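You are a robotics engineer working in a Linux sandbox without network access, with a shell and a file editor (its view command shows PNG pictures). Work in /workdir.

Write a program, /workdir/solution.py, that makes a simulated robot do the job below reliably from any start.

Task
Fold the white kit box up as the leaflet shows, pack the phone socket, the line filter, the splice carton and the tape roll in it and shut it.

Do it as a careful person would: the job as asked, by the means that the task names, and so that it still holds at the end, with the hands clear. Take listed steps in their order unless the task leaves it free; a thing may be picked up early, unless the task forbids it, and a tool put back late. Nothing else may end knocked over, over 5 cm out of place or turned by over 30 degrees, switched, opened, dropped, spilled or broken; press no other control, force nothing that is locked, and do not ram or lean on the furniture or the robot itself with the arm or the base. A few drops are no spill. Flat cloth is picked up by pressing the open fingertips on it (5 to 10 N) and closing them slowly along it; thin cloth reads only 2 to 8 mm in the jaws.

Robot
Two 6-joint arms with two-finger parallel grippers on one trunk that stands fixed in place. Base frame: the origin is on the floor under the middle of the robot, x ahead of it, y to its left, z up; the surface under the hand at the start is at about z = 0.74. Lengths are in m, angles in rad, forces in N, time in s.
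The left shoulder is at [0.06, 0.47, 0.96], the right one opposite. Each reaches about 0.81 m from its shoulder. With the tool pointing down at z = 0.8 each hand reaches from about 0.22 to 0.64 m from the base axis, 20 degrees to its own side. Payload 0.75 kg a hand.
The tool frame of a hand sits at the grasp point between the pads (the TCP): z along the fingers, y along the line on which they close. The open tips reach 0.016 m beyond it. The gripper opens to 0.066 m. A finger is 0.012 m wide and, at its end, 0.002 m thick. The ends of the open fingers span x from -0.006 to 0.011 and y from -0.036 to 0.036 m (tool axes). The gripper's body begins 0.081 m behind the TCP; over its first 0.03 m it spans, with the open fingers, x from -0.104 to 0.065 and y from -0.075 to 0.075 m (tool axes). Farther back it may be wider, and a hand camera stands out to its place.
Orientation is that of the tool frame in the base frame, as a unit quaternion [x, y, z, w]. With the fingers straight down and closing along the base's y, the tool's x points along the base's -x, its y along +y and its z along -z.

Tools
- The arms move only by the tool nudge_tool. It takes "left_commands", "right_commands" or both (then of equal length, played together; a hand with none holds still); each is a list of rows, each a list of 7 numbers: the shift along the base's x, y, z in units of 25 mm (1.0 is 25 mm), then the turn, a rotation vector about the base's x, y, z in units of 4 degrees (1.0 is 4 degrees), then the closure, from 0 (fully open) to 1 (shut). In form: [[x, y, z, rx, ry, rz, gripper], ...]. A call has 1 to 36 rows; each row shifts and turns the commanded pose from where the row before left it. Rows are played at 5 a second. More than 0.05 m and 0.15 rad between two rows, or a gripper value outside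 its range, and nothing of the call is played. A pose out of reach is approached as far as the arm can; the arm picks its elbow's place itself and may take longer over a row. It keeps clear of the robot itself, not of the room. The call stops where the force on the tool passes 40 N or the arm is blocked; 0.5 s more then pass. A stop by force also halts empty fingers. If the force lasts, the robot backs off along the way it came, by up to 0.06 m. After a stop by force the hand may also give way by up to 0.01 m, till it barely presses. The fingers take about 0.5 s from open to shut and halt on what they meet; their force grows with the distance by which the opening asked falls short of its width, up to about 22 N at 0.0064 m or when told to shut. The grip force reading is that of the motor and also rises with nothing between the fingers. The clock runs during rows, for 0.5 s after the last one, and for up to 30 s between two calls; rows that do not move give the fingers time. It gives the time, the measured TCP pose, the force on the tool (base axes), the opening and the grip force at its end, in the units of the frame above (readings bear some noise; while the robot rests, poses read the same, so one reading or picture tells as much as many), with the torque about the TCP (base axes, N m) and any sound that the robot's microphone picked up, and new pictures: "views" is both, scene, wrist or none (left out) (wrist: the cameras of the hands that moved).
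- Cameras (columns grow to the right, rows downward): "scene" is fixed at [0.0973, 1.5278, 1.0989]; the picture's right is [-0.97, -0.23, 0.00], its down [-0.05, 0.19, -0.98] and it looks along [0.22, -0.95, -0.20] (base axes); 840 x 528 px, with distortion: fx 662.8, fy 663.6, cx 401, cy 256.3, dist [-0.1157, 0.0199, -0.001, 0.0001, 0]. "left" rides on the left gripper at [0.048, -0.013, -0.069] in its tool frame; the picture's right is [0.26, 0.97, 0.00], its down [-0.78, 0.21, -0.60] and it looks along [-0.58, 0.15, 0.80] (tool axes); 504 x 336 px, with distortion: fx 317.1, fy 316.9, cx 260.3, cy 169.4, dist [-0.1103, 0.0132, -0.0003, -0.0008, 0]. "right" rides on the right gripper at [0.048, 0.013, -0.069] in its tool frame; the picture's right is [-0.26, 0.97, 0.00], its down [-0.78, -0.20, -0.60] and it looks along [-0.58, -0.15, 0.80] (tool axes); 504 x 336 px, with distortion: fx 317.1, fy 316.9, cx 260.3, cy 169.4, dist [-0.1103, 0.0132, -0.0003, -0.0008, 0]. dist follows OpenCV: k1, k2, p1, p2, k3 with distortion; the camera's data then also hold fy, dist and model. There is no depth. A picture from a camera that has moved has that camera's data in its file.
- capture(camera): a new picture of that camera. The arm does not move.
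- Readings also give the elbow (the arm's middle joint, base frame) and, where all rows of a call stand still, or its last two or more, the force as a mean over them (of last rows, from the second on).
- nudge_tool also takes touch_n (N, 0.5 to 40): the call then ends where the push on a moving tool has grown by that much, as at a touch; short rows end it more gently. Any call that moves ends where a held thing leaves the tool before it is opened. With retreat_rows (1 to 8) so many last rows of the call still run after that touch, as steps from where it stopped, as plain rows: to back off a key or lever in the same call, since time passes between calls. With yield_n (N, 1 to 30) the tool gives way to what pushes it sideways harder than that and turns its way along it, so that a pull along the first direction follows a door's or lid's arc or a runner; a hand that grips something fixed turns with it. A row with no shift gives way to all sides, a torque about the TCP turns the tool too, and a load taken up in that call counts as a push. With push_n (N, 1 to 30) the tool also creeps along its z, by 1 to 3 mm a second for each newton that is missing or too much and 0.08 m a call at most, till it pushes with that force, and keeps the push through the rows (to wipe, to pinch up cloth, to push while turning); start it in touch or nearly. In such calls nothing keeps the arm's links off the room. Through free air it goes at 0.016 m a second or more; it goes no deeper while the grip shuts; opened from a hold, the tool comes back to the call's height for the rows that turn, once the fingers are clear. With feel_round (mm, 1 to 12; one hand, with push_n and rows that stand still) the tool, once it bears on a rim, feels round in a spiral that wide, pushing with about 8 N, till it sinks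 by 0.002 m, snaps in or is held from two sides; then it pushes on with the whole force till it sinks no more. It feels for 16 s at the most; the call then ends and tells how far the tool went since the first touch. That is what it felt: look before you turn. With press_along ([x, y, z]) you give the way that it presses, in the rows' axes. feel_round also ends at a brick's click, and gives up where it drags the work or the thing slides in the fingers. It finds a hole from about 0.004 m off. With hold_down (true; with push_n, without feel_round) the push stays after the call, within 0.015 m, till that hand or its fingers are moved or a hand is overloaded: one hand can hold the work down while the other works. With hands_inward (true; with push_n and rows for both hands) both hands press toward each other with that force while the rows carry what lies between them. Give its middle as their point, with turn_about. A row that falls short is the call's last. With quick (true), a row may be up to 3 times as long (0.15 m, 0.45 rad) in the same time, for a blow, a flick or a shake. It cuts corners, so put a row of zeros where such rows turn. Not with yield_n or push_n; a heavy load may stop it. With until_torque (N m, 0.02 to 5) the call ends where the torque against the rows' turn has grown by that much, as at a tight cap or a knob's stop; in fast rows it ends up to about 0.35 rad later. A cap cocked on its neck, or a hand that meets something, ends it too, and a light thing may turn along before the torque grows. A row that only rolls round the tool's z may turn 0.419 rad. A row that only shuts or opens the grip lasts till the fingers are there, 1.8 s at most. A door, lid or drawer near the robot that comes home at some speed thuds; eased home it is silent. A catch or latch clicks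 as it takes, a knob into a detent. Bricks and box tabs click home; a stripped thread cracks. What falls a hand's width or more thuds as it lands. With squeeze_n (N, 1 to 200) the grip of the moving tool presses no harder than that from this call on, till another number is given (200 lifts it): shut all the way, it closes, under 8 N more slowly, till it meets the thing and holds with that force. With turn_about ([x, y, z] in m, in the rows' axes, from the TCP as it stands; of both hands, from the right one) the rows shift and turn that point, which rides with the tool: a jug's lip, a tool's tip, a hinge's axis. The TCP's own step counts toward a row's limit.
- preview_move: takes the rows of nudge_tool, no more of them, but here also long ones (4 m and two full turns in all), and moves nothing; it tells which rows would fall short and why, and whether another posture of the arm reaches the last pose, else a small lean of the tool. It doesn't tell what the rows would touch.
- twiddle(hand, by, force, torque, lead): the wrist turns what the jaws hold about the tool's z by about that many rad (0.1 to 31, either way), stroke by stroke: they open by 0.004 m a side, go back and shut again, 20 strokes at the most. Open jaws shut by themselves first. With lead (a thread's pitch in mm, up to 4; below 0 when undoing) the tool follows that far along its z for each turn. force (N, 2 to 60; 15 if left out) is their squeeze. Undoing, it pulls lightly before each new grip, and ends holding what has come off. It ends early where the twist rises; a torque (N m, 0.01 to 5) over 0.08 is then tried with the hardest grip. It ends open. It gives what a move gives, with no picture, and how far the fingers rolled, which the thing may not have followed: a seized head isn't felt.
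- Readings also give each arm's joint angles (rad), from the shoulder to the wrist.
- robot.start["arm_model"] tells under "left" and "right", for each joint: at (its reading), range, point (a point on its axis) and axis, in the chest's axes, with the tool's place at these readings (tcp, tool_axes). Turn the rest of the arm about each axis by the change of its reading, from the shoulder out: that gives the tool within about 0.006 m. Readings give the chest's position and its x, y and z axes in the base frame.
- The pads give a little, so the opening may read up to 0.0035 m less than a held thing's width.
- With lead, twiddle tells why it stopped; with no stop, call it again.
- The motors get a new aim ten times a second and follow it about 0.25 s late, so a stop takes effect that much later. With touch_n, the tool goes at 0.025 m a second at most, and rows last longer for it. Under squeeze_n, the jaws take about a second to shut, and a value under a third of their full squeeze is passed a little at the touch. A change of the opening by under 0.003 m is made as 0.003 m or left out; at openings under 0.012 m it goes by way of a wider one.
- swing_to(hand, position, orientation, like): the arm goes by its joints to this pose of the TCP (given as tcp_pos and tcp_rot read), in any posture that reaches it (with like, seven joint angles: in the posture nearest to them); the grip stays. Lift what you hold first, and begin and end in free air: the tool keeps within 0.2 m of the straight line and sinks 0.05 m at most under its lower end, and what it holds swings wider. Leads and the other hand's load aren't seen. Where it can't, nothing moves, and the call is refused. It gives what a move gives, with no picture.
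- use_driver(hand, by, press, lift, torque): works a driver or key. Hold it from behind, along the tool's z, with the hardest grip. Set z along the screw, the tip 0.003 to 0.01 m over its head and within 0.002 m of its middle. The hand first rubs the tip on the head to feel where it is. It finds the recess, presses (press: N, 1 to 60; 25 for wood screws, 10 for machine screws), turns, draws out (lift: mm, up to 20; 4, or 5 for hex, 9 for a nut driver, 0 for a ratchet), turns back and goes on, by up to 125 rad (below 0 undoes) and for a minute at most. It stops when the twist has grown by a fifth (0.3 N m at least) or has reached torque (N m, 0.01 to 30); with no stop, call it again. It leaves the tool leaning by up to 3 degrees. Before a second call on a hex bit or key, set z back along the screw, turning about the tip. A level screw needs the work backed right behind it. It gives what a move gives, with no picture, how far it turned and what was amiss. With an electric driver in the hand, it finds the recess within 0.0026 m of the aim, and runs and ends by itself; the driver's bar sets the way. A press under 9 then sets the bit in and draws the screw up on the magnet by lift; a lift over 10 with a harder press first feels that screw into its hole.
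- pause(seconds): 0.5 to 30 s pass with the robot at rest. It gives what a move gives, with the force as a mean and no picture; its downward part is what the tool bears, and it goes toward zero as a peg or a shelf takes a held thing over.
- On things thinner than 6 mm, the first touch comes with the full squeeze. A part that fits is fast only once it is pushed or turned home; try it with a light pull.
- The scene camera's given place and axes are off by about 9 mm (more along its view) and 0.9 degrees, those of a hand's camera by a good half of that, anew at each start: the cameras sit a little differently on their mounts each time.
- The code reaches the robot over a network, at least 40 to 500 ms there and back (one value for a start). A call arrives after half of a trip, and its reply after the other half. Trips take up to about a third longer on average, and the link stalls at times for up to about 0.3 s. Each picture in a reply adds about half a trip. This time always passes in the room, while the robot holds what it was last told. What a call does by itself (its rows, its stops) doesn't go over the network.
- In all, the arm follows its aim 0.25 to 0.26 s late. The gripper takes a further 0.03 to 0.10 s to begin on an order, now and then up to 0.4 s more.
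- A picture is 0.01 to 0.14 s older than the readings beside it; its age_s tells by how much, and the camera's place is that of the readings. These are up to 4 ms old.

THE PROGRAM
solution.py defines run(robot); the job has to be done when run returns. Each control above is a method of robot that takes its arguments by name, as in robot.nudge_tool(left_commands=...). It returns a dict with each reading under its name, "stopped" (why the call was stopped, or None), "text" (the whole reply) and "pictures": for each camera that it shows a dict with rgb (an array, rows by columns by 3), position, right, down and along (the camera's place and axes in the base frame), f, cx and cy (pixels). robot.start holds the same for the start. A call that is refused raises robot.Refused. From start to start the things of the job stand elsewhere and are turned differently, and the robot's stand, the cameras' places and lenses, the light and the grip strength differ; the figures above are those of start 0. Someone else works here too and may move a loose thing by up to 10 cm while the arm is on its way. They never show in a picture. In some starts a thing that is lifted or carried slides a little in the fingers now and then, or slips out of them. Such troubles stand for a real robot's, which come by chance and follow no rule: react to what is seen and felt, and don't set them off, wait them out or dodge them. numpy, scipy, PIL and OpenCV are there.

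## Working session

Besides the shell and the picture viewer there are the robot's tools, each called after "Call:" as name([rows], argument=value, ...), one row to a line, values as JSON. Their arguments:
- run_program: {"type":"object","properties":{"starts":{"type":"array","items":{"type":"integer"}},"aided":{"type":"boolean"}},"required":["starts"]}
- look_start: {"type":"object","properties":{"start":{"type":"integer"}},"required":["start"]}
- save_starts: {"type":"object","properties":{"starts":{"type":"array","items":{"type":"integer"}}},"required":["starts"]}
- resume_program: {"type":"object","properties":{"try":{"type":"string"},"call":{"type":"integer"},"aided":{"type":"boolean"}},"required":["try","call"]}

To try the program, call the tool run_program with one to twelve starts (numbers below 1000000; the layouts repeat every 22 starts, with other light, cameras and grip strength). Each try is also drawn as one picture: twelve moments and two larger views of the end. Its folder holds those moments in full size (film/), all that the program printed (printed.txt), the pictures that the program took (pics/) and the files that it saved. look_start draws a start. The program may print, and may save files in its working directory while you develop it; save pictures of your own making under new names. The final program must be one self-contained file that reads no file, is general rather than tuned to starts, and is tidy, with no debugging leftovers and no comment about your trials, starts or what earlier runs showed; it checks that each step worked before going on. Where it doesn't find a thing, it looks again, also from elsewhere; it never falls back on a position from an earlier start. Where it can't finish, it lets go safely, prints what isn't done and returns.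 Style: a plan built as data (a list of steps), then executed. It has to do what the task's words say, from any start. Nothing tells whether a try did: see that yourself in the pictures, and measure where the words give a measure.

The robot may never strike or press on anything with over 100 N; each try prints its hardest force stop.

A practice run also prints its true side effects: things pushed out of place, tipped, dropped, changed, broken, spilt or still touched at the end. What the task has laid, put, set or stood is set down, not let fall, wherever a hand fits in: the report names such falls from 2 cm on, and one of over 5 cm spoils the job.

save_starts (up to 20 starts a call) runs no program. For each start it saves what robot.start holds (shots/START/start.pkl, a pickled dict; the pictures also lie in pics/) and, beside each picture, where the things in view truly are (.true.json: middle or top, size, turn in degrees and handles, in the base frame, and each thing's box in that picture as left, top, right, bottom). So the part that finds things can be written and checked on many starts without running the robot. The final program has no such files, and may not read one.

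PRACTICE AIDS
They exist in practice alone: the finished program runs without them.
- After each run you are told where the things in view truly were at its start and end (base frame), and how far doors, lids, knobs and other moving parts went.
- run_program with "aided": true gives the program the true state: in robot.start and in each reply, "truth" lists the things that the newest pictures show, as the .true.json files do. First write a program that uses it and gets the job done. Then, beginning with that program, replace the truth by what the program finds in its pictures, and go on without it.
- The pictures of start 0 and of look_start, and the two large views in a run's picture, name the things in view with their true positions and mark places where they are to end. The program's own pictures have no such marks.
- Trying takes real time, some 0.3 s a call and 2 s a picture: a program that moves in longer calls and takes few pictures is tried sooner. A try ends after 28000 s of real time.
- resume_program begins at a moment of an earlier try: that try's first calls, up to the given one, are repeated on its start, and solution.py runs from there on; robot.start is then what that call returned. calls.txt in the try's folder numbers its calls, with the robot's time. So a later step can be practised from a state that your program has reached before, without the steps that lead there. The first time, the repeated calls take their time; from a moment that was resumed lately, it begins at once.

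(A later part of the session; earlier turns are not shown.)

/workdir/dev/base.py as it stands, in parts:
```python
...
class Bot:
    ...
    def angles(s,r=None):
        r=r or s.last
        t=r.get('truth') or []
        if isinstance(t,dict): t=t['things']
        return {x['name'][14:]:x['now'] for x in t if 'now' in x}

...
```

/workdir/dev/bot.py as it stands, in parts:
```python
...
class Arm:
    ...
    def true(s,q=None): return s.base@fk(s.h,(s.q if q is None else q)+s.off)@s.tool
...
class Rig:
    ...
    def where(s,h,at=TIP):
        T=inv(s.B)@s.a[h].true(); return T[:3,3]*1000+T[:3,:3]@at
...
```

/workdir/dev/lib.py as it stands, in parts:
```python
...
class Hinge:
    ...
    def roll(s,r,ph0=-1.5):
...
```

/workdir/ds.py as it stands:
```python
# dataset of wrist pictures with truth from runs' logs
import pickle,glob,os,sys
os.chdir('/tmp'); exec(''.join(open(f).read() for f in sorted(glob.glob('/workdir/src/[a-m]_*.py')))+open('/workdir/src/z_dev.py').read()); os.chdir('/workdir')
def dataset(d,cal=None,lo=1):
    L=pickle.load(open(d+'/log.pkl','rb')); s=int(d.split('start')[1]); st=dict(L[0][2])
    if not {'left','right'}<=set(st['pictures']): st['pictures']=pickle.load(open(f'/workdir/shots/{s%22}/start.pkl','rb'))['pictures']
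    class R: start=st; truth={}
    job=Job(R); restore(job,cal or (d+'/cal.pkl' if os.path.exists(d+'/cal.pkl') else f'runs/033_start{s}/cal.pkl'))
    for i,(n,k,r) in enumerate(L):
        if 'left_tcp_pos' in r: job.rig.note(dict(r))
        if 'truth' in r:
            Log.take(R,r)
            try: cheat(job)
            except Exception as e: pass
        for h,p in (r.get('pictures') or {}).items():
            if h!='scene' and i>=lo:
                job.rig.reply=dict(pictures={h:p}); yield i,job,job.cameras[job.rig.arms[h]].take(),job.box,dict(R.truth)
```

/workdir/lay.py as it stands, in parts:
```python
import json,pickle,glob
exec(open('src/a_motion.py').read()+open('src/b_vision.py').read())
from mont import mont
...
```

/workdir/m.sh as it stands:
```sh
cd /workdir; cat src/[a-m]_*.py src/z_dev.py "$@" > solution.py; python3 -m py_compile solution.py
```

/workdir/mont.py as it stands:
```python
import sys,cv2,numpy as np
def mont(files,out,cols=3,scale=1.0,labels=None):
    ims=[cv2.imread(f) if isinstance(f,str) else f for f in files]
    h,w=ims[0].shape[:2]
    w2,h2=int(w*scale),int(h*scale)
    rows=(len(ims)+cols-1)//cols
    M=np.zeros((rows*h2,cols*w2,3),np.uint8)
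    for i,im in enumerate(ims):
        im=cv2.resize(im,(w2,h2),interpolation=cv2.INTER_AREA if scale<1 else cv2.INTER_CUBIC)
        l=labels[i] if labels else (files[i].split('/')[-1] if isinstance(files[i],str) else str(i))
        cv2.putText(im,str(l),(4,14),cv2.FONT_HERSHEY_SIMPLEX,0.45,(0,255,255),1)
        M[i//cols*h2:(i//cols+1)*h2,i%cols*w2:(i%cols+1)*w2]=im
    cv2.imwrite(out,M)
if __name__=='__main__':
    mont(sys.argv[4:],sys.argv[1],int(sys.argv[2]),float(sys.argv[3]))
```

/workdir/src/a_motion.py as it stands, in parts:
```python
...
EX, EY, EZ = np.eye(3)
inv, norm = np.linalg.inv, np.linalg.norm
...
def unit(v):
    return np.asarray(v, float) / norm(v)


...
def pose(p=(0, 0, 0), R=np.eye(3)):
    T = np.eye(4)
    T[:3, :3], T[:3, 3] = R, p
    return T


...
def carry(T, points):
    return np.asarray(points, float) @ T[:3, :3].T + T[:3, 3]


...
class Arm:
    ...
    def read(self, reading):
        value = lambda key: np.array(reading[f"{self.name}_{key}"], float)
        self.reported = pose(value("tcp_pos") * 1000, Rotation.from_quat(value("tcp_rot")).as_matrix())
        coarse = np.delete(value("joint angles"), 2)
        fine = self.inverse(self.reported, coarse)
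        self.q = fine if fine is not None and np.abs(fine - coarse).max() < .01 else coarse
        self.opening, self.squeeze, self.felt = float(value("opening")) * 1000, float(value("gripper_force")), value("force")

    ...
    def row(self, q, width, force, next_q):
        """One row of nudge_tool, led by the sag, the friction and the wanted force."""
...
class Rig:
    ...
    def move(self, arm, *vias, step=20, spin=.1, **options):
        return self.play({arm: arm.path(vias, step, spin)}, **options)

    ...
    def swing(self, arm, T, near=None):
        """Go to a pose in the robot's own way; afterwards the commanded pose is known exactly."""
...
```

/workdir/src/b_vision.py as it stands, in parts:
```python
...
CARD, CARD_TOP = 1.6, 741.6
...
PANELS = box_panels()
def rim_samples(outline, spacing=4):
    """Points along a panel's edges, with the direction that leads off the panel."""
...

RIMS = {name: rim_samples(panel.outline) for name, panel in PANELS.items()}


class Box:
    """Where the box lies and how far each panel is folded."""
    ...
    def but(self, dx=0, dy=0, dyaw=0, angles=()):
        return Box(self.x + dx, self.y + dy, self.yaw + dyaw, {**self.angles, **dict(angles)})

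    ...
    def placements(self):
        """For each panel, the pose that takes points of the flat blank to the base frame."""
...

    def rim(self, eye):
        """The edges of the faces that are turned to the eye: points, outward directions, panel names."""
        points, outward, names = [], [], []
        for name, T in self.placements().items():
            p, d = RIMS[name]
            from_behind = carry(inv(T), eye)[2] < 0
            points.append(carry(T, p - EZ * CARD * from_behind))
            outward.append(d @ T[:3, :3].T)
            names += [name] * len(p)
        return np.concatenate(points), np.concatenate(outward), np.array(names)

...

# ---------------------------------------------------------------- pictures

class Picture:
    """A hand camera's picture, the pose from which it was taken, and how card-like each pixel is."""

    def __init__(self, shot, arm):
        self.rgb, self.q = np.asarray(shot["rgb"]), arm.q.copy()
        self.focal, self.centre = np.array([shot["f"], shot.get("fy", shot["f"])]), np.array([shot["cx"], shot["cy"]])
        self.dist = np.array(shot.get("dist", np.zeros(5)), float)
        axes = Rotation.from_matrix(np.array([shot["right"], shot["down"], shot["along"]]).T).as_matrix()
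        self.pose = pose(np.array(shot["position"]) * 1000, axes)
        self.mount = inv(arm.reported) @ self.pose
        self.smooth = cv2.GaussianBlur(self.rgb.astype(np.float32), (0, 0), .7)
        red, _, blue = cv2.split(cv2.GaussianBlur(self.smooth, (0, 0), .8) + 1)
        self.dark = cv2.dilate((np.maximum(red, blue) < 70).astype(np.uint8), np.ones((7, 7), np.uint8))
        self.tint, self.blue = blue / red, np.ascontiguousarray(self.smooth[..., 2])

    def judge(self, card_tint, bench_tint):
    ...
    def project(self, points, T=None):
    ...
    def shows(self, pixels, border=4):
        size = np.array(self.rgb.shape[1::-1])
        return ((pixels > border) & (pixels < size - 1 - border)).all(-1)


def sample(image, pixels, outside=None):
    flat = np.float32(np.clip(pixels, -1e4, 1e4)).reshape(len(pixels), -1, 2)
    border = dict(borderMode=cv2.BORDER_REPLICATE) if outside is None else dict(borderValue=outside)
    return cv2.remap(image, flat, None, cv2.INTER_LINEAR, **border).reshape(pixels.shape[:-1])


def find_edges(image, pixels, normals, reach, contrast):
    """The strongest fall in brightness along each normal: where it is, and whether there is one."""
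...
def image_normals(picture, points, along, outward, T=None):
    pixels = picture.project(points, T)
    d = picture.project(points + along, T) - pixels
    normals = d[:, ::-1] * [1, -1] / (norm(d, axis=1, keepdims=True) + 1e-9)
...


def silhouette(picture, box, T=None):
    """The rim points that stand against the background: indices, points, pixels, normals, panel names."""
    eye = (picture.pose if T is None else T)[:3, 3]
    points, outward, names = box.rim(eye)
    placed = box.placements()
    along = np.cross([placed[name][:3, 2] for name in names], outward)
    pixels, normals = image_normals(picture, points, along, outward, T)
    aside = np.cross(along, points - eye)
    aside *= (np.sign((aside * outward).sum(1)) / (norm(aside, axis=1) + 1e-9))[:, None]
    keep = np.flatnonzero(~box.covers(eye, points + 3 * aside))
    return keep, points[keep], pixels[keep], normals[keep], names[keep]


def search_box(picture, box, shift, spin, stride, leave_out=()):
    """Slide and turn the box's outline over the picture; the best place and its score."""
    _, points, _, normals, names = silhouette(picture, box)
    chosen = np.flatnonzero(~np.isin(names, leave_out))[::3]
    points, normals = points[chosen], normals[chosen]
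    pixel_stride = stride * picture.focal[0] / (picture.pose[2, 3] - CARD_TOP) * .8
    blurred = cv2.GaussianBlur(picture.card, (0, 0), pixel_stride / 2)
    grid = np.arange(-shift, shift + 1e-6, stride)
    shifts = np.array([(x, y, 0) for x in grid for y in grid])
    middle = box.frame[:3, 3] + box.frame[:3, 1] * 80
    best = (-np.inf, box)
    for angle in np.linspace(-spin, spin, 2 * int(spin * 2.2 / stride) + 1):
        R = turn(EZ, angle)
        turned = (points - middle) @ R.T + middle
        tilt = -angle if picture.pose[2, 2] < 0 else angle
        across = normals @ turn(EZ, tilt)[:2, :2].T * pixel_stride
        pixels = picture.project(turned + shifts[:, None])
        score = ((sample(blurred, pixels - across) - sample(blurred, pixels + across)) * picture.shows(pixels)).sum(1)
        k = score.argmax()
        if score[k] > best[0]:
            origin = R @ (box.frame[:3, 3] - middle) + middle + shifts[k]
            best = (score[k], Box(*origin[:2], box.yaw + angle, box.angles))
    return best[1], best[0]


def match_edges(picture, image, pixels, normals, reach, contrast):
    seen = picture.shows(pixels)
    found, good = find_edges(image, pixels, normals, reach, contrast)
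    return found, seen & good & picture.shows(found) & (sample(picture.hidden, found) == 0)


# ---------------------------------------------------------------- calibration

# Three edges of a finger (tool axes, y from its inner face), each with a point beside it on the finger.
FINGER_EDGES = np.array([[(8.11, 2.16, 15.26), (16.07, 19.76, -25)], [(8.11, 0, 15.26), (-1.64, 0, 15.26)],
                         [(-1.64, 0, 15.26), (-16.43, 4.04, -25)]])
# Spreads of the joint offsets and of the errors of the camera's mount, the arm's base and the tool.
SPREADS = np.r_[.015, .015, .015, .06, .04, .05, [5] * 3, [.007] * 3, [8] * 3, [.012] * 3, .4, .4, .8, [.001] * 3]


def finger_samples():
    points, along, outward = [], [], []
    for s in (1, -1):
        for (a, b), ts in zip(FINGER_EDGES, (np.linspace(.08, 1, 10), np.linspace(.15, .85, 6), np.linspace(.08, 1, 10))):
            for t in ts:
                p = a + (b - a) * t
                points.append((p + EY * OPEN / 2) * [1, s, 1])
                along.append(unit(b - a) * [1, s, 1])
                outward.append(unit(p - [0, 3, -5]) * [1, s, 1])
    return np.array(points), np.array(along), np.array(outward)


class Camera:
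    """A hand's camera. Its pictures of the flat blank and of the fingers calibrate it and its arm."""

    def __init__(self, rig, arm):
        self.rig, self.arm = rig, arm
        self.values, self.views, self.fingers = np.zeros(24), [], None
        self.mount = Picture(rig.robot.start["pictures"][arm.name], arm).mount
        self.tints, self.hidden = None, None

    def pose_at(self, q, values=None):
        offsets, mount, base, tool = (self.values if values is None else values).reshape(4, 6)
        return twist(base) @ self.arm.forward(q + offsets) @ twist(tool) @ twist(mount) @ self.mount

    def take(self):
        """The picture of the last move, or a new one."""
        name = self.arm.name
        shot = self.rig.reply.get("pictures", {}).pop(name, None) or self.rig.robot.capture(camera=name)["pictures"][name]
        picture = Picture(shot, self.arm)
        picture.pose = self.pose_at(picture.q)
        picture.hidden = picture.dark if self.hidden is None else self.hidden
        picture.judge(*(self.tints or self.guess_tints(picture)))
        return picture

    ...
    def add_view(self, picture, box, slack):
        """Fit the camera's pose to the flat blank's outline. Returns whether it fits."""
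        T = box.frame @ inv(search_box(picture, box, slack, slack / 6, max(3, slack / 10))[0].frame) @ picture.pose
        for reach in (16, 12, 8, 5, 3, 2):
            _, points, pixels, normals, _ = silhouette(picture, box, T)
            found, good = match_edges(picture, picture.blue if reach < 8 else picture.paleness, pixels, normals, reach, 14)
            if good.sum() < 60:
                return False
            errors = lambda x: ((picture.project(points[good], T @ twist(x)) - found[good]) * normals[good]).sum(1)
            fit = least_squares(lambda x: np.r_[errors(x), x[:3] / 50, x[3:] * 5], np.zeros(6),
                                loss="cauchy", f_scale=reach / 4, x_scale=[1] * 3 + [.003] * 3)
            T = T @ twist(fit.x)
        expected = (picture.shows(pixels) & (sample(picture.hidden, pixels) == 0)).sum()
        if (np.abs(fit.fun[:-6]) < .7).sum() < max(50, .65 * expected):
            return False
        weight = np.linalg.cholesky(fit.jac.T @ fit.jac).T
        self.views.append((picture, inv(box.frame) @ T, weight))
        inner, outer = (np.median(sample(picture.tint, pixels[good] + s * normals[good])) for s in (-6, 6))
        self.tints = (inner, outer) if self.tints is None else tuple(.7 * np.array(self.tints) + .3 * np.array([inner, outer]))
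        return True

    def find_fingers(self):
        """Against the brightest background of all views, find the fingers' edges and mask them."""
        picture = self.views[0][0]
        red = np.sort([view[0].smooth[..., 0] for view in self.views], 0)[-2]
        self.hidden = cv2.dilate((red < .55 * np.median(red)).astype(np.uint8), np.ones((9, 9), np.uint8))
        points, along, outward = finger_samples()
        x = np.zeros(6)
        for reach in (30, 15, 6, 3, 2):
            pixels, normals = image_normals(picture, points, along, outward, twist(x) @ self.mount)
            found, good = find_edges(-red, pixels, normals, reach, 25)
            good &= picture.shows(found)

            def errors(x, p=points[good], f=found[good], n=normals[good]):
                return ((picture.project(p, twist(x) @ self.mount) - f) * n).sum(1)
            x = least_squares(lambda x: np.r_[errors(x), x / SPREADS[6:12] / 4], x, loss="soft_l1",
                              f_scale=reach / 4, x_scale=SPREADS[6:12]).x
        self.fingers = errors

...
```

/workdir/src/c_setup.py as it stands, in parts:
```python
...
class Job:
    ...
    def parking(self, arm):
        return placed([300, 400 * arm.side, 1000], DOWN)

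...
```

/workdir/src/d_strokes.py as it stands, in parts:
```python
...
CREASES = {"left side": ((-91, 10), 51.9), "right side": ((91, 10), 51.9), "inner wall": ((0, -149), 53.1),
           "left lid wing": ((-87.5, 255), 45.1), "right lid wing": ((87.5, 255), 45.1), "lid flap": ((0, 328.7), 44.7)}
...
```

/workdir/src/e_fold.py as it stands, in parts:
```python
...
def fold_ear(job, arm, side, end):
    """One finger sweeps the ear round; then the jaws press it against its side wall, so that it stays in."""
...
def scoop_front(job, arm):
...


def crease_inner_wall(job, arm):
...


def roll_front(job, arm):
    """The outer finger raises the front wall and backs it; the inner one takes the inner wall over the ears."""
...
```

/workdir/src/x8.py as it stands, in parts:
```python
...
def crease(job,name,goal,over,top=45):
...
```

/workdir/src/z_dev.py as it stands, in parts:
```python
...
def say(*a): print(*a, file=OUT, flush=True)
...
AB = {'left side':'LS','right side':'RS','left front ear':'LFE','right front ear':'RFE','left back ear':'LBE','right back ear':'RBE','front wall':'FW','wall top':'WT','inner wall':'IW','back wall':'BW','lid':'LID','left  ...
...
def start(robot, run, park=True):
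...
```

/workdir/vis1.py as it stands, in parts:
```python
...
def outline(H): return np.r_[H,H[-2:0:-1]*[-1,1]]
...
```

```bash
cd /workdir && python3 - <<'E'
s=open('src/b_vision.py').read()
s=s.replace('''RIMS = {name: rim_samples(panel.outline) for name, panel in PANELS.items()}
''','''def is_cut(name, points):
    """Which of a panel's rim points lie on a cut edge rather than on a crease."""
    creases = [panel for other, panel in PANELS.items() if panel.parent and name in (other, panel.parent)]
    return np.all([np.abs(points @ np.abs(panel.outward) - panel.hinge) > .1 for panel in creases], 0)


def family(name):
    """A panel and all that hang on it."""
    return [name] + [member for child, panel in PANELS.items() if panel.parent == name for member in family(child)]


def half_planes(outline):
    hull = cv2.convexHull(np.float32(outline))[:, 0].astype(float)
    normals = np.array([unit([dy, -dx]) for dx, dy in np.roll(hull, -1, 0) - hull])
    return normals.T, (normals * hull).sum(1)


RIMS = {name: rim_samples(panel.outline) for name, panel in PANELS.items()}
RIM_PANEL = np.concatenate([[name] * len(points) for name, (points, _) in RIMS.items()])
RIM_CUT = np.concatenate([is_cut(name, points) for name, (points, _) in RIMS.items()])
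HULLS = {name: half_planes(panel.outline) for name, panel in PANELS.items()}
''')
i=s.index('    def rim(self, eye):'); j=s.index('# ---------------------------------------------------------------- pictures')
s=s[:i]+'''    def rim(self, eye, facing=None):
        """The edges of the faces that are turned to the eye: points, directions along them and off the panels."""
        points, along, outward, placed = [], [], [], self.placements()
        for (p, d), T, U in zip(RIMS.values(), placed.values(), (facing or placed).values()):
            points.append(carry(T, p - EZ * CARD * ((eye - U[:3, 3]) @ U[:3, 2] < 0)))
            along.append(d[:, [1, 0, 2]] * [-1, 1, 0] @ T[:3, :3].T)
            outward.append(d @ T[:3, :3].T)
        return np.concatenate(points), np.concatenate(along), np.concatenate(outward)

    def covers(self, eye, points, margin=1.2, before=np.inf):
        """Whether card lies on the lines of sight through these points, within this share of their distance."""
        covered = np.zeros(len(points), bool)
        for (normals, limits), T in zip(HULLS.values(), self.placements().values()):
            e, p = (eye - T[:3, 3]) @ T[:3, :3], (points - T[:3, 3]) @ T[:3, :3]
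            reach = e[2] / np.where(np.abs(e[2] - p[:, 2]) < 1e-6, 1e-6, e[2] - p[:, 2])
            hit = e[:2] + (p[:, :2] - e[:2]) * reach[:, None]
            covered |= (reach > 0) & (reach < before) & (hit @ normals - limits < margin).all(1)
        return covered


'''+s[j:]
s=s.replace('''        self.dark = cv2.dilate((np.maximum(red, blue) < 70).astype(np.uint8), np.ones((7, 7), np.uint8))
        self.tint, self.blue = blue / red, np.ascontiguousarray(self.smooth[..., 2])
''','''        self.level = np.percentile(red, 85)
        self.black = np.maximum(red, blue) < .36 * self.level
        self.dark = cv2.dilate(cv2.erode(np.uint8(self.black), square(5)), square(13))
        self.tint, self.blue = blue / red, np.ascontiguousarray(self.smooth[..., 2])
        self.thin_lines = np.clip(cv2.morphologyEx(self.blue, cv2.MORPH_BLACKHAT, square(7)) / (.14 * self.level), 0, 1)
''')
s=s.replace('''class Picture:
''','''def square(size):
    return np.ones((size, size), np.uint8)


class Picture:
''')
i=s.index('def silhouette('); j=s.index('def search_box(')
s=s[:i]+'''Edges = namedtuple("Edges", "index points pixels normals outline")


def box_edges(picture, box, T=None, cuts=False):
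    """The rim points that stand against the background, and with cuts those whose dark cut edge shows on card."""
    eye = (picture.pose if T is None else T)[:3, 3]
    points, along, outward = box.rim(eye)
    sight = points - eye
    aside = np.cross(along, sight)
    aside *= (np.sign((aside * outward).sum(1)) / (norm(aside, axis=1) + 1e-9))[:, None]
    keep = outline = ~box.covers(eye, points + 3 * aside)
    if cuts:
        keep = outline | RIM_CUT & ((outward * sight).sum(1) < -.6 * norm(sight, axis=1)) & ~box.covers(eye, points, 0, .98)
    pixels, normals = image_normals(picture, points[keep], along[keep], outward[keep], T)
    return Edges(np.flatnonzero(keep), points[keep], pixels, normals, outline[keep])


def in_sight(picture, pixels):
    return picture.shows(pixels) & (sample(picture.hidden, pixels) == 0)


'''+s[j:]
s=s.replace('''    _, points, _, normals, names = silhouette(picture, box)
    chosen = np.flatnonzero(~np.isin(names, leave_out))[::3]
    points, normals = points[chosen], normals[chosen]
''','''    edges = box_edges(picture, box)
    chosen = np.flatnonzero(~np.isin(RIM_PANEL[edges.index], leave_out))[::3]
    points, normals = edges.points[chosen], edges.normals[chosen]
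''')
s=s.replace('''    seen = picture.shows(pixels)
    found, good = find_edges(image, pixels, normals, reach, contrast)
    return found, seen & good & picture.shows(found) & (sample(picture.hidden, found) == 0)
''','''    found, good = find_edges(image, pixels, normals, reach, contrast)
    return found, good & picture.shows(pixels) & in_sight(picture, found)


def search_angle(picture, box, name, angles):
    """The box with this panel at the angle that explains the picture best."""
    lines, members = cv2.dilate(picture.thin_lines, square(3)), family(name)

    def score(candidate):
        e = box_edges(picture, candidate, cuts=True)
        step = sample(picture.card, e.pixels - 3 * e.normals) - sample(picture.card, e.pixels + 3 * e.normals)
        return (np.where(e.outline, step, sample(lines, e.pixels + e.normals)) - .4) @ in_sight(picture, e.pixels)
    return max((box.but(angles={name: angle}) for angle in angles), key=score)


def fit_box(picture, box, loose):
    """Refine the box's place and angles on its edges. Returns the box, the share of edges found and the place's spread."""
    guess, eye = box, picture.pose[:3, 3]
    for reach in (6, 3.5, 2):
        edges, facing = box_edges(picture, box, cuts=True), box.placements()
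        found, good = match_edges(picture, picture.blue, edges.pixels, edges.normals, reach, .07 * picture.level)
        if good.sum() < 25:
            return box, 0, np.inf
        index, found, normals = edges.index[good], found[good], edges.normals[good]
        names = [n for n in list(PANELS)[1:] if (n in loose or guess.angles[n]) and np.isin(RIM_PANEL[index], family(n)).sum() > 5]
        spreads = np.r_[30, 30, 10, [20 if n in loose else 2 for n in names]]
        varied = lambda x: guess.but(*x[:3], {n: guess.angles[n] + d for n, d in zip(names, x[3:])})
        errors = lambda x: ((picture.project(varied(x).rim(eye, facing)[0][index]) - found) * normals).sum(1)
        x = np.r_[box.x - guess.x, box.y - guess.y, box.yaw - guess.yaw, [box.angles[n] - guess.angles[n] for n in names]]
        J = np.array([errors(x + d) - errors(x - d) for d in np.eye(len(x)) * .5]).T
        e = errors(x)
        fit = least_squares(lambda d: np.r_[e + J @ d, (x + d) / spreads * 1.5], 0 * x, lambda d: np.r_[J, np.diag(1.5 / spreads)],
                            loss="cauchy", f_scale=reach / 4)
        box = varied(x + fit.x)
    close = np.abs(fit.fun[:len(e)]) < 1
    variances = np.diag(inv(J[close].T @ J[close] + np.diag(1 / spreads ** 2)))
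    return box, close.sum() / in_sight(picture, edges.pixels).sum(), np.sqrt(variances[:3] @ [1, 1, 9])


def locate_box(picture, box, loose, slack):
    """The box as the picture shows it, within this slack of where it was, or None. loose gives panels' likely ranges."""
    unsure = [member for name in loose for member in family(name)]
    for stride in (max(3, slack / 8), 3)[:1 + (slack > 24)]:
        box, slack = search_box(picture, box, slack, slack / 4.5, stride, unsure)[0], 15
    for name, (low, high) in loose.items():
        box = search_angle(picture, box, name, np.arange(low, high + 1, 4.))
    box, share, spread = fit_box(picture, box, loose)
    return box, share, spread
''')
s=s.replace("_, points, pixels, normals, _ = silhouette(picture, box, T)","_, points, pixels, normals, _ = box_edges(picture, box, T)")
s=s.replace("expected = (picture.shows(pixels) & (sample(picture.hidden, pixels) == 0)).sum()","expected = in_sight(picture, pixels).sum()")
s=s.replace("picture.hidden = picture.dark if self.hidden is None else self.hidden","picture.hidden = picture.dark if self.hidden is None else picture.dark | self.hidden")
s=s.replace("lines, members = cv2.dilate(picture.thin_lines, square(3)), family(name)","lines = cv2.dilate(picture.thin_lines, square(3))")
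s=s.replace("np.ones((9, 9), np.uint8)","square(9)")
open('src/b_vision.py','w').write(s)
E
cat > an30.py <<'E'
exec(open('ds.py').read())
rng=np.random.default_rng(0); W=['left side','right side','left lid wing','right lid wing','lid flap','inner wall']
for d in sys.argv[1:]:
  for i,job,p,b,th in dataset(d):
    look=p.pose[:3,3]+p.pose[:3,2]*270; l=carry(inv(b.frame),look); n=min(W,key=lambda n:norm(l[:2]-CREASES[n][0]))
    g=b.but(*rng.uniform(-1,1,3)*[10,10,2.5],{k:v+rng.normal()*1.5 if abs(v)>3 else 0 for k,v in b.angles.items()}); g.angles[n]=max(0,b.angles[n]-20)
    t=time.time(); f,sh,sp=locate_box(p,g,{n:(-4,104)},15); c=lambda B:carry(B.frame,[*CREASES[n][0],0]); e=c(f)-c(b)
    print(d[-2:],i,AB[n],f'{b.angles[n]:.0f} err {f.angles[n]-b.angles[n]:.1f} | {e[0]:.1f} {e[1]:.1f} {f.yaw-b.yaw:.2f} | share {sh:.2f} sp {sp:.2f} t{time.time()-t:.1f}', f"WT{b.angles['wall top']:.0f} FW{b.angles['front wall']:.0f}" if n=='inner wall' else '')
E
python3 an30.py runs/038_start4 runs/038_start9
```

```text
t4 4 LS 0 err -0.3 | -0.3 1.5 -0.16 | share 0.99 sp 0.61 t0.2 
t4 13 LS 7 err 0.1 | -0.7 1.0 -0.21 | share 1.00 sp 0.62 t0.2 
t4 22 LS 27 err 0.4 | -0.0 1.8 -0.28 | share 1.00 sp 0.62 t0.2 
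t4 32 LS 70 err 0.9 | -0.6 1.0 -0.00 | share 0.95 sp 0.62 t0.2 
t4 40 LS 76 err 1.0 | -0.9 2.5 0.02 | share 0.93 sp 0.61 t0.2 
t4 46 RS 0 err -0.3 | 0.7 1.2 -0.24 | share 1.00 sp 0.66 t0.2 
t4 56 RS 14 err 0.1 | -0.0 2.1 -0.24 | share 1.00 sp 0.59 t0.2 
t4 63 RS 26 err 0.1 | 0.1 0.9 -0.14 | share 1.00 sp 0.52 t0.2 
t4 70 RS 36 err 0.8 | 0.5 1.2 -0.25 | share 1.00 sp 0.45 t0.2 
t4 84 RS 70 err 1.6 | 0.9 0.0 -0.04 | share 1.00 sp 0.59 t0.2 
t4 93 RS 78 err 1.4 | 0.9 2.6 -0.24 | share 0.96 sp 0.65 t0.2 
t4 94 LW 0 err 0.0 | 0.9 0.6 -0.17 | share 0.97 sp 0.61 t0.2 
t4 104 LW 26 err 0.9 | 0.6 1.1 -0.11 | share 0.93 sp 0.82 t0.2 
t4 112 LW 28 err 0.3 | 1.4 0.7 -0.20 | share 0.96 sp 0.77 t0.2 
t4 120 LW 28 err 0.2 | 1.6 0.4 -0.24 | share 0.95 sp 0.78 t0.2 
t4 128 LW 28 err 0.1 | 1.0 0.2 -0.21 | share 0.98 sp 0.73 t0.2 
t4 136 LW 27 err 0.4 | 0.9 0.1 -0.21 | share 0.96 sp 0.75 t0.2 
t4 144 LW 28 err 0.5 | 1.3 -0.1 -0.17 | share 0.98 sp 0.74 t0.2 
t4 152 LW 28 err 0.3 | 1.2 0.0 -0.21 | share 0.97 sp 0.72 t0.2 
t4 160 LW 28 err 0.3 | 1.1 -0.1 -0.11 | share 0.97 sp 0.75 t0.2 
t4 175 RW 1 err -0.3 | 2.0 -0.0 -0.30 | share 0.99 sp 0.83 t0.2 
t4 185 RW 28 err -0.2 | 0.8 0.4 -0.21 | share 1.00 sp 1.27 t0.2 
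t4 195 RW 72 err 1.1 | 1.8 -0.1 -0.22 | share 0.99 sp 1.19 t0.2 
t4 205 RW 94 err 0.5 | 1.8 -0.6 -0.42 | share 0.96 sp 1.12 t0.2 
t4 206 FL 1 err -0.1 | 2.2 0.7 -0.31 | share 0.89 sp 1.29 t0.2 
t4 216 FL 23 err -0.6 | 1.2 -0.0 -0.04 | share 0.89 sp 1.12 t0.2 
t4 225 FL 51 err 1.1 | 1.1 0.1 -0.12 | share 0.89 sp 1.31 t0.2 
t4 235 FL 82 err 1.4 | 2.3 0.8 -0.29 | share 0.78 sp 1.30 t0.2 
t4 245 FL 94 err 0.9 | 1.1 0.5 -0.08 | share 0.77 sp 1.24 t0.2 
t4 253 IW -0 err 0.8 | -1.2 0.0 -0.19 | share 0.93 sp 0.63 t0.2 WT-0 FW0
t4 263 IW 8 err 1.5 | -1.4 0.3 -0.40 | share 0.92 sp 0.60 t0.2 WT1 FW-0
t9 4 LS 0 err 91.2 | -9.6 17.3 -0.04 | share 0.75 sp 18.24 t0.2 
t9 12 LS 7 err -0.2 | 0.2 -0.1 0.10 | share 1.00 sp 1.26 t0.2 
t9 21 LS 27 err 0.1 | 0.1 -0.1 0.26 | share 1.00 sp 1.49 t0.2 
t9 29 LS 27 err -0.0 | -0.1 0.2 0.41 | share 1.00 sp 1.42 t0.2 
t9 36 LS 27 err -0.1 | 0.5 0.2 0.14 | share 1.00 sp 1.29 t0.2 
t9 44 LS 27 err 53.0 | 11.6 -7.9 1.67 | share 0.00 sp inf t0.1 
t9 51 LS 27 err 52.9 | 10.2 -6.6 1.15 | share 0.00 sp inf t0.1 
t9 60 LS 27 err -0.2 | 0.4 0.9 0.12 | share 1.00 sp 0.78 t0.2 
t9 68 LS 27 err 56.9 | 8.4 -1.0 2.08 | share 0.00 sp inf t0.1 
t9 89 RS 0 err -0.4 | 0.0 1.8 0.11 | share 1.00 sp 0.67 t0.2 
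```

```bash
cd /workdir && cat >> ds.py <<'E'
def draw(p,b,T=None):
    im=np.ascontiguousarray(p.rgb[...,::-1]).copy(); im[p.hidden>0,2]=120; e=box_edges(p,b,T,cuts=True)
    for q,o in zip(e.pixels,e.outline):
        if np.abs(q).max()<1e4: cv2.circle(im,tuple(map(int,np.round(q))),1,(0,200,0) if o else (255,0,0),-1)
    return im
from mont import mont
E
python3 - <<'E'
exec(open('ds.py').read())
S=[(i,draw(p,b),p.card) for i,job,p,b,th in dataset('runs/038_start9') if i in(4,44,60,68)]
mont([s[1] for s in S]+[cv2.cvtColor(np.uint8(s[2]*255),cv2.COLOR_GRAY2BGR) for s in S],'v/a.png',4,.9,[s[0] for s in S]*2)
E
```

```text
(no output)
```

View /workdir/v/a.png

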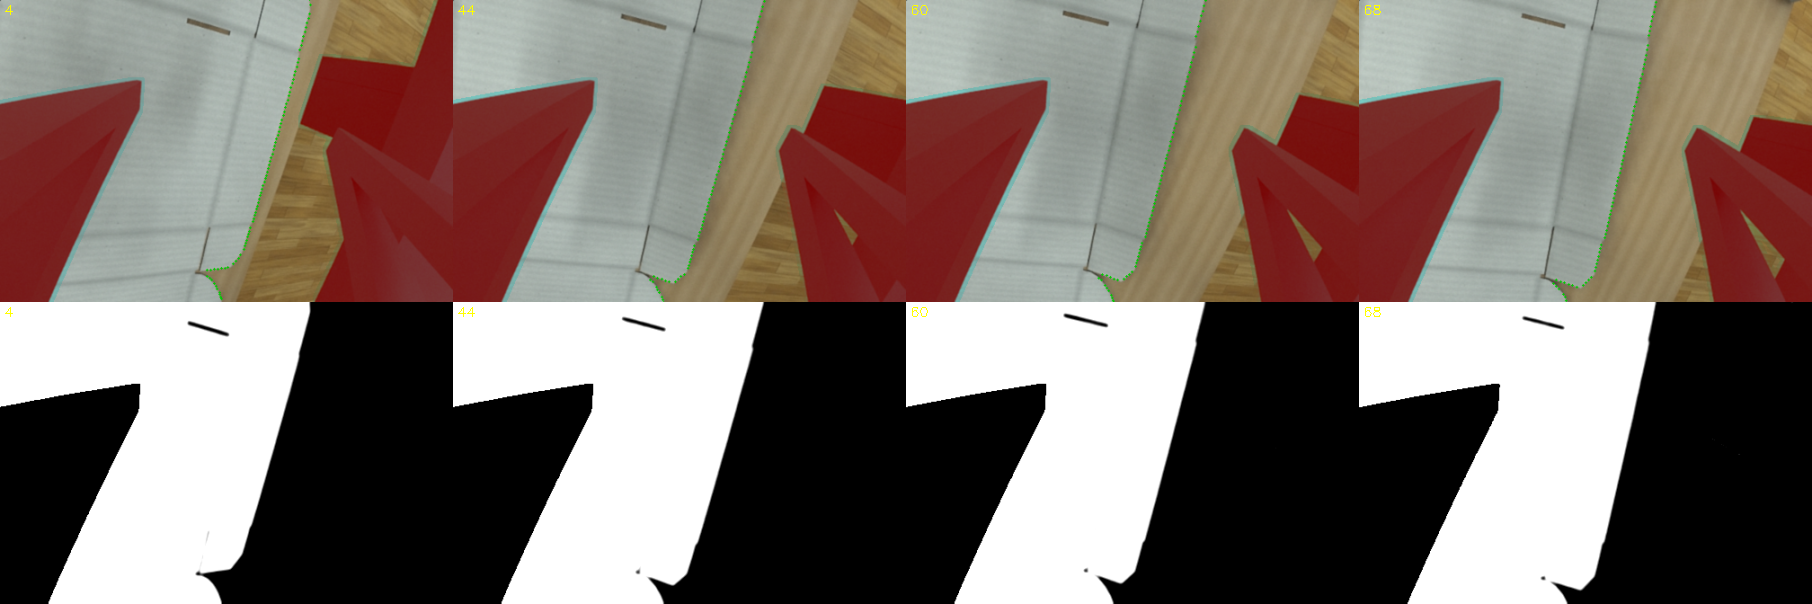

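```bash
cd /workdir && cat > src/x9.py <<'E'
def click_tabs(job,arm,T): job.rig.move(arm,T)
def main(robot):
    job=start(robot,33,park=False); L,R=job.left,job.right; rig=job.rig
    global show; show=lambda *a,**k:None
    for X,Y in((390,130),(390,150),(390,170),(375,150),(375,170),(375,190)):
        job.box=Box(X,Y,0).but(angles={'left side':82,'right side':82}); rig.swing(R,job.parking(R)); rig.swing(L,job.parking(L)); say('==',X,Y)
        for n,f in dict(e1=lambda:fold_ear(job,R,'right','front'),e2=lambda:fold_ear(job,R,'left','front'),sc=lambda:scoop_front(job,R),iw=lambda:crease_inner_wall(job,R),roll=lambda:roll_front(job,R)).items():
            Q=[]; row=R.row; R.row=lambda q,*a:(Q.append(q),row(q,*a))[1]
            try: f(); say(n,'min q2',round(min(q[2] for q in Q)-.3,2))
            except Trouble as e: say(n,e)
            R.row=row
E
sh m.sh src/x9.py && python3 fake.py 14 | tr '\n' ';' | sed 's/==/\n==/g; s/  */ /g'
```

```text
== 390 130;e1 min q2 0.86;e2 min q2 0.9; way (0, False) 0.44;sc min q2 1.07; way (0, False) 0.44;iw min q2 1.27; way (-28, False) 0.2;roll min q2 0.68;
== 390 150;e1 min q2 0.75;e2 min q2 0.77; way (0, False) 0.44;sc min q2 0.98; way (0, False) 0.42;iw min q2 1.19; way (-28, False) 0.11;roll min q2 0.5;
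== 390 170;e1 min q2 0.63;e2 min q2 0.87; way (0, False) 0.4;sc min q2 0.87; way (0, False) 0.38;iw min q2 1.11; way (-28, False) -0.02;roll the right hand does not reach [376. 84. 764.];
== 375 150;e1 min q2 0.83;e2 min q2 0.82; way (0, False) 0.41;sc min q2 1.03; way (0, False) 0.41;iw min q2 1.25; way (-28, False) 0.14;roll min q2 0.56;
== 375 170;e1 min q2 0.72;e2 min q2 0.92; way (0, False) 0.41;sc min q2 0.93; way (0, False) 0.41;iw min q2 1.17; way (-28, False) 0.03;roll the right hand does not reach [361. 84. 764.];
== 375 190;e1 min q2 0.58;e2 min q2 0.79; way (0, False) 0.37;sc min q2 0.82; way (0, False) 0.37;iw min q2 1.08; way (0, False) -9;roll the right hand does not reach [368. 108. 801.];real 2 sim 468.59999999999985;;
```

```bash
cd /workdir && python3 - <<'E'
import json,cv2,numpy as np
from mont import mont
N=('phone socket','line filter','splice carton','tape roll'); C={n:[] for n in N}
for s in range(22):
  for h in('right','left'):
    t=json.load(open(f'shots/{s}/pics/000_{h}.true.json')); t=t['things'] if isinstance(t,dict) else t; im=cv2.imread(f'shots/{s}/pics/000_{h}.png')
    for x in t:
        if x['name'] in N and 'box' in x:
            l,u,r,b=x['box']; cx,cy=(l+r)//2,(u+b)//2
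            if l>3 and u>3 and r<500 and b<333: C[x['name']].append((s,cv2.resize(cv2.getRectSubPix(im,(110,110),(cx,cy)),None,fx=1.6,fy=1.6,interpolation=cv2.INTER_CUBIC)))
print({n:len(c) for n,c in C.items()})
L=[];T=[]
for n in N:
    c=C[n][:10]; c+=[('',np.zeros((176,176,3),np.uint8))]*(10-len(c)); L+=[x[1] for x in c]; T+=[x[0] for x in c]
mont(L,'v/a.png',10,1,T)
E
```

```text
{'phone socket': 5, 'line filter': 16, 'splice carton': 19, 'tape roll': 24}
```

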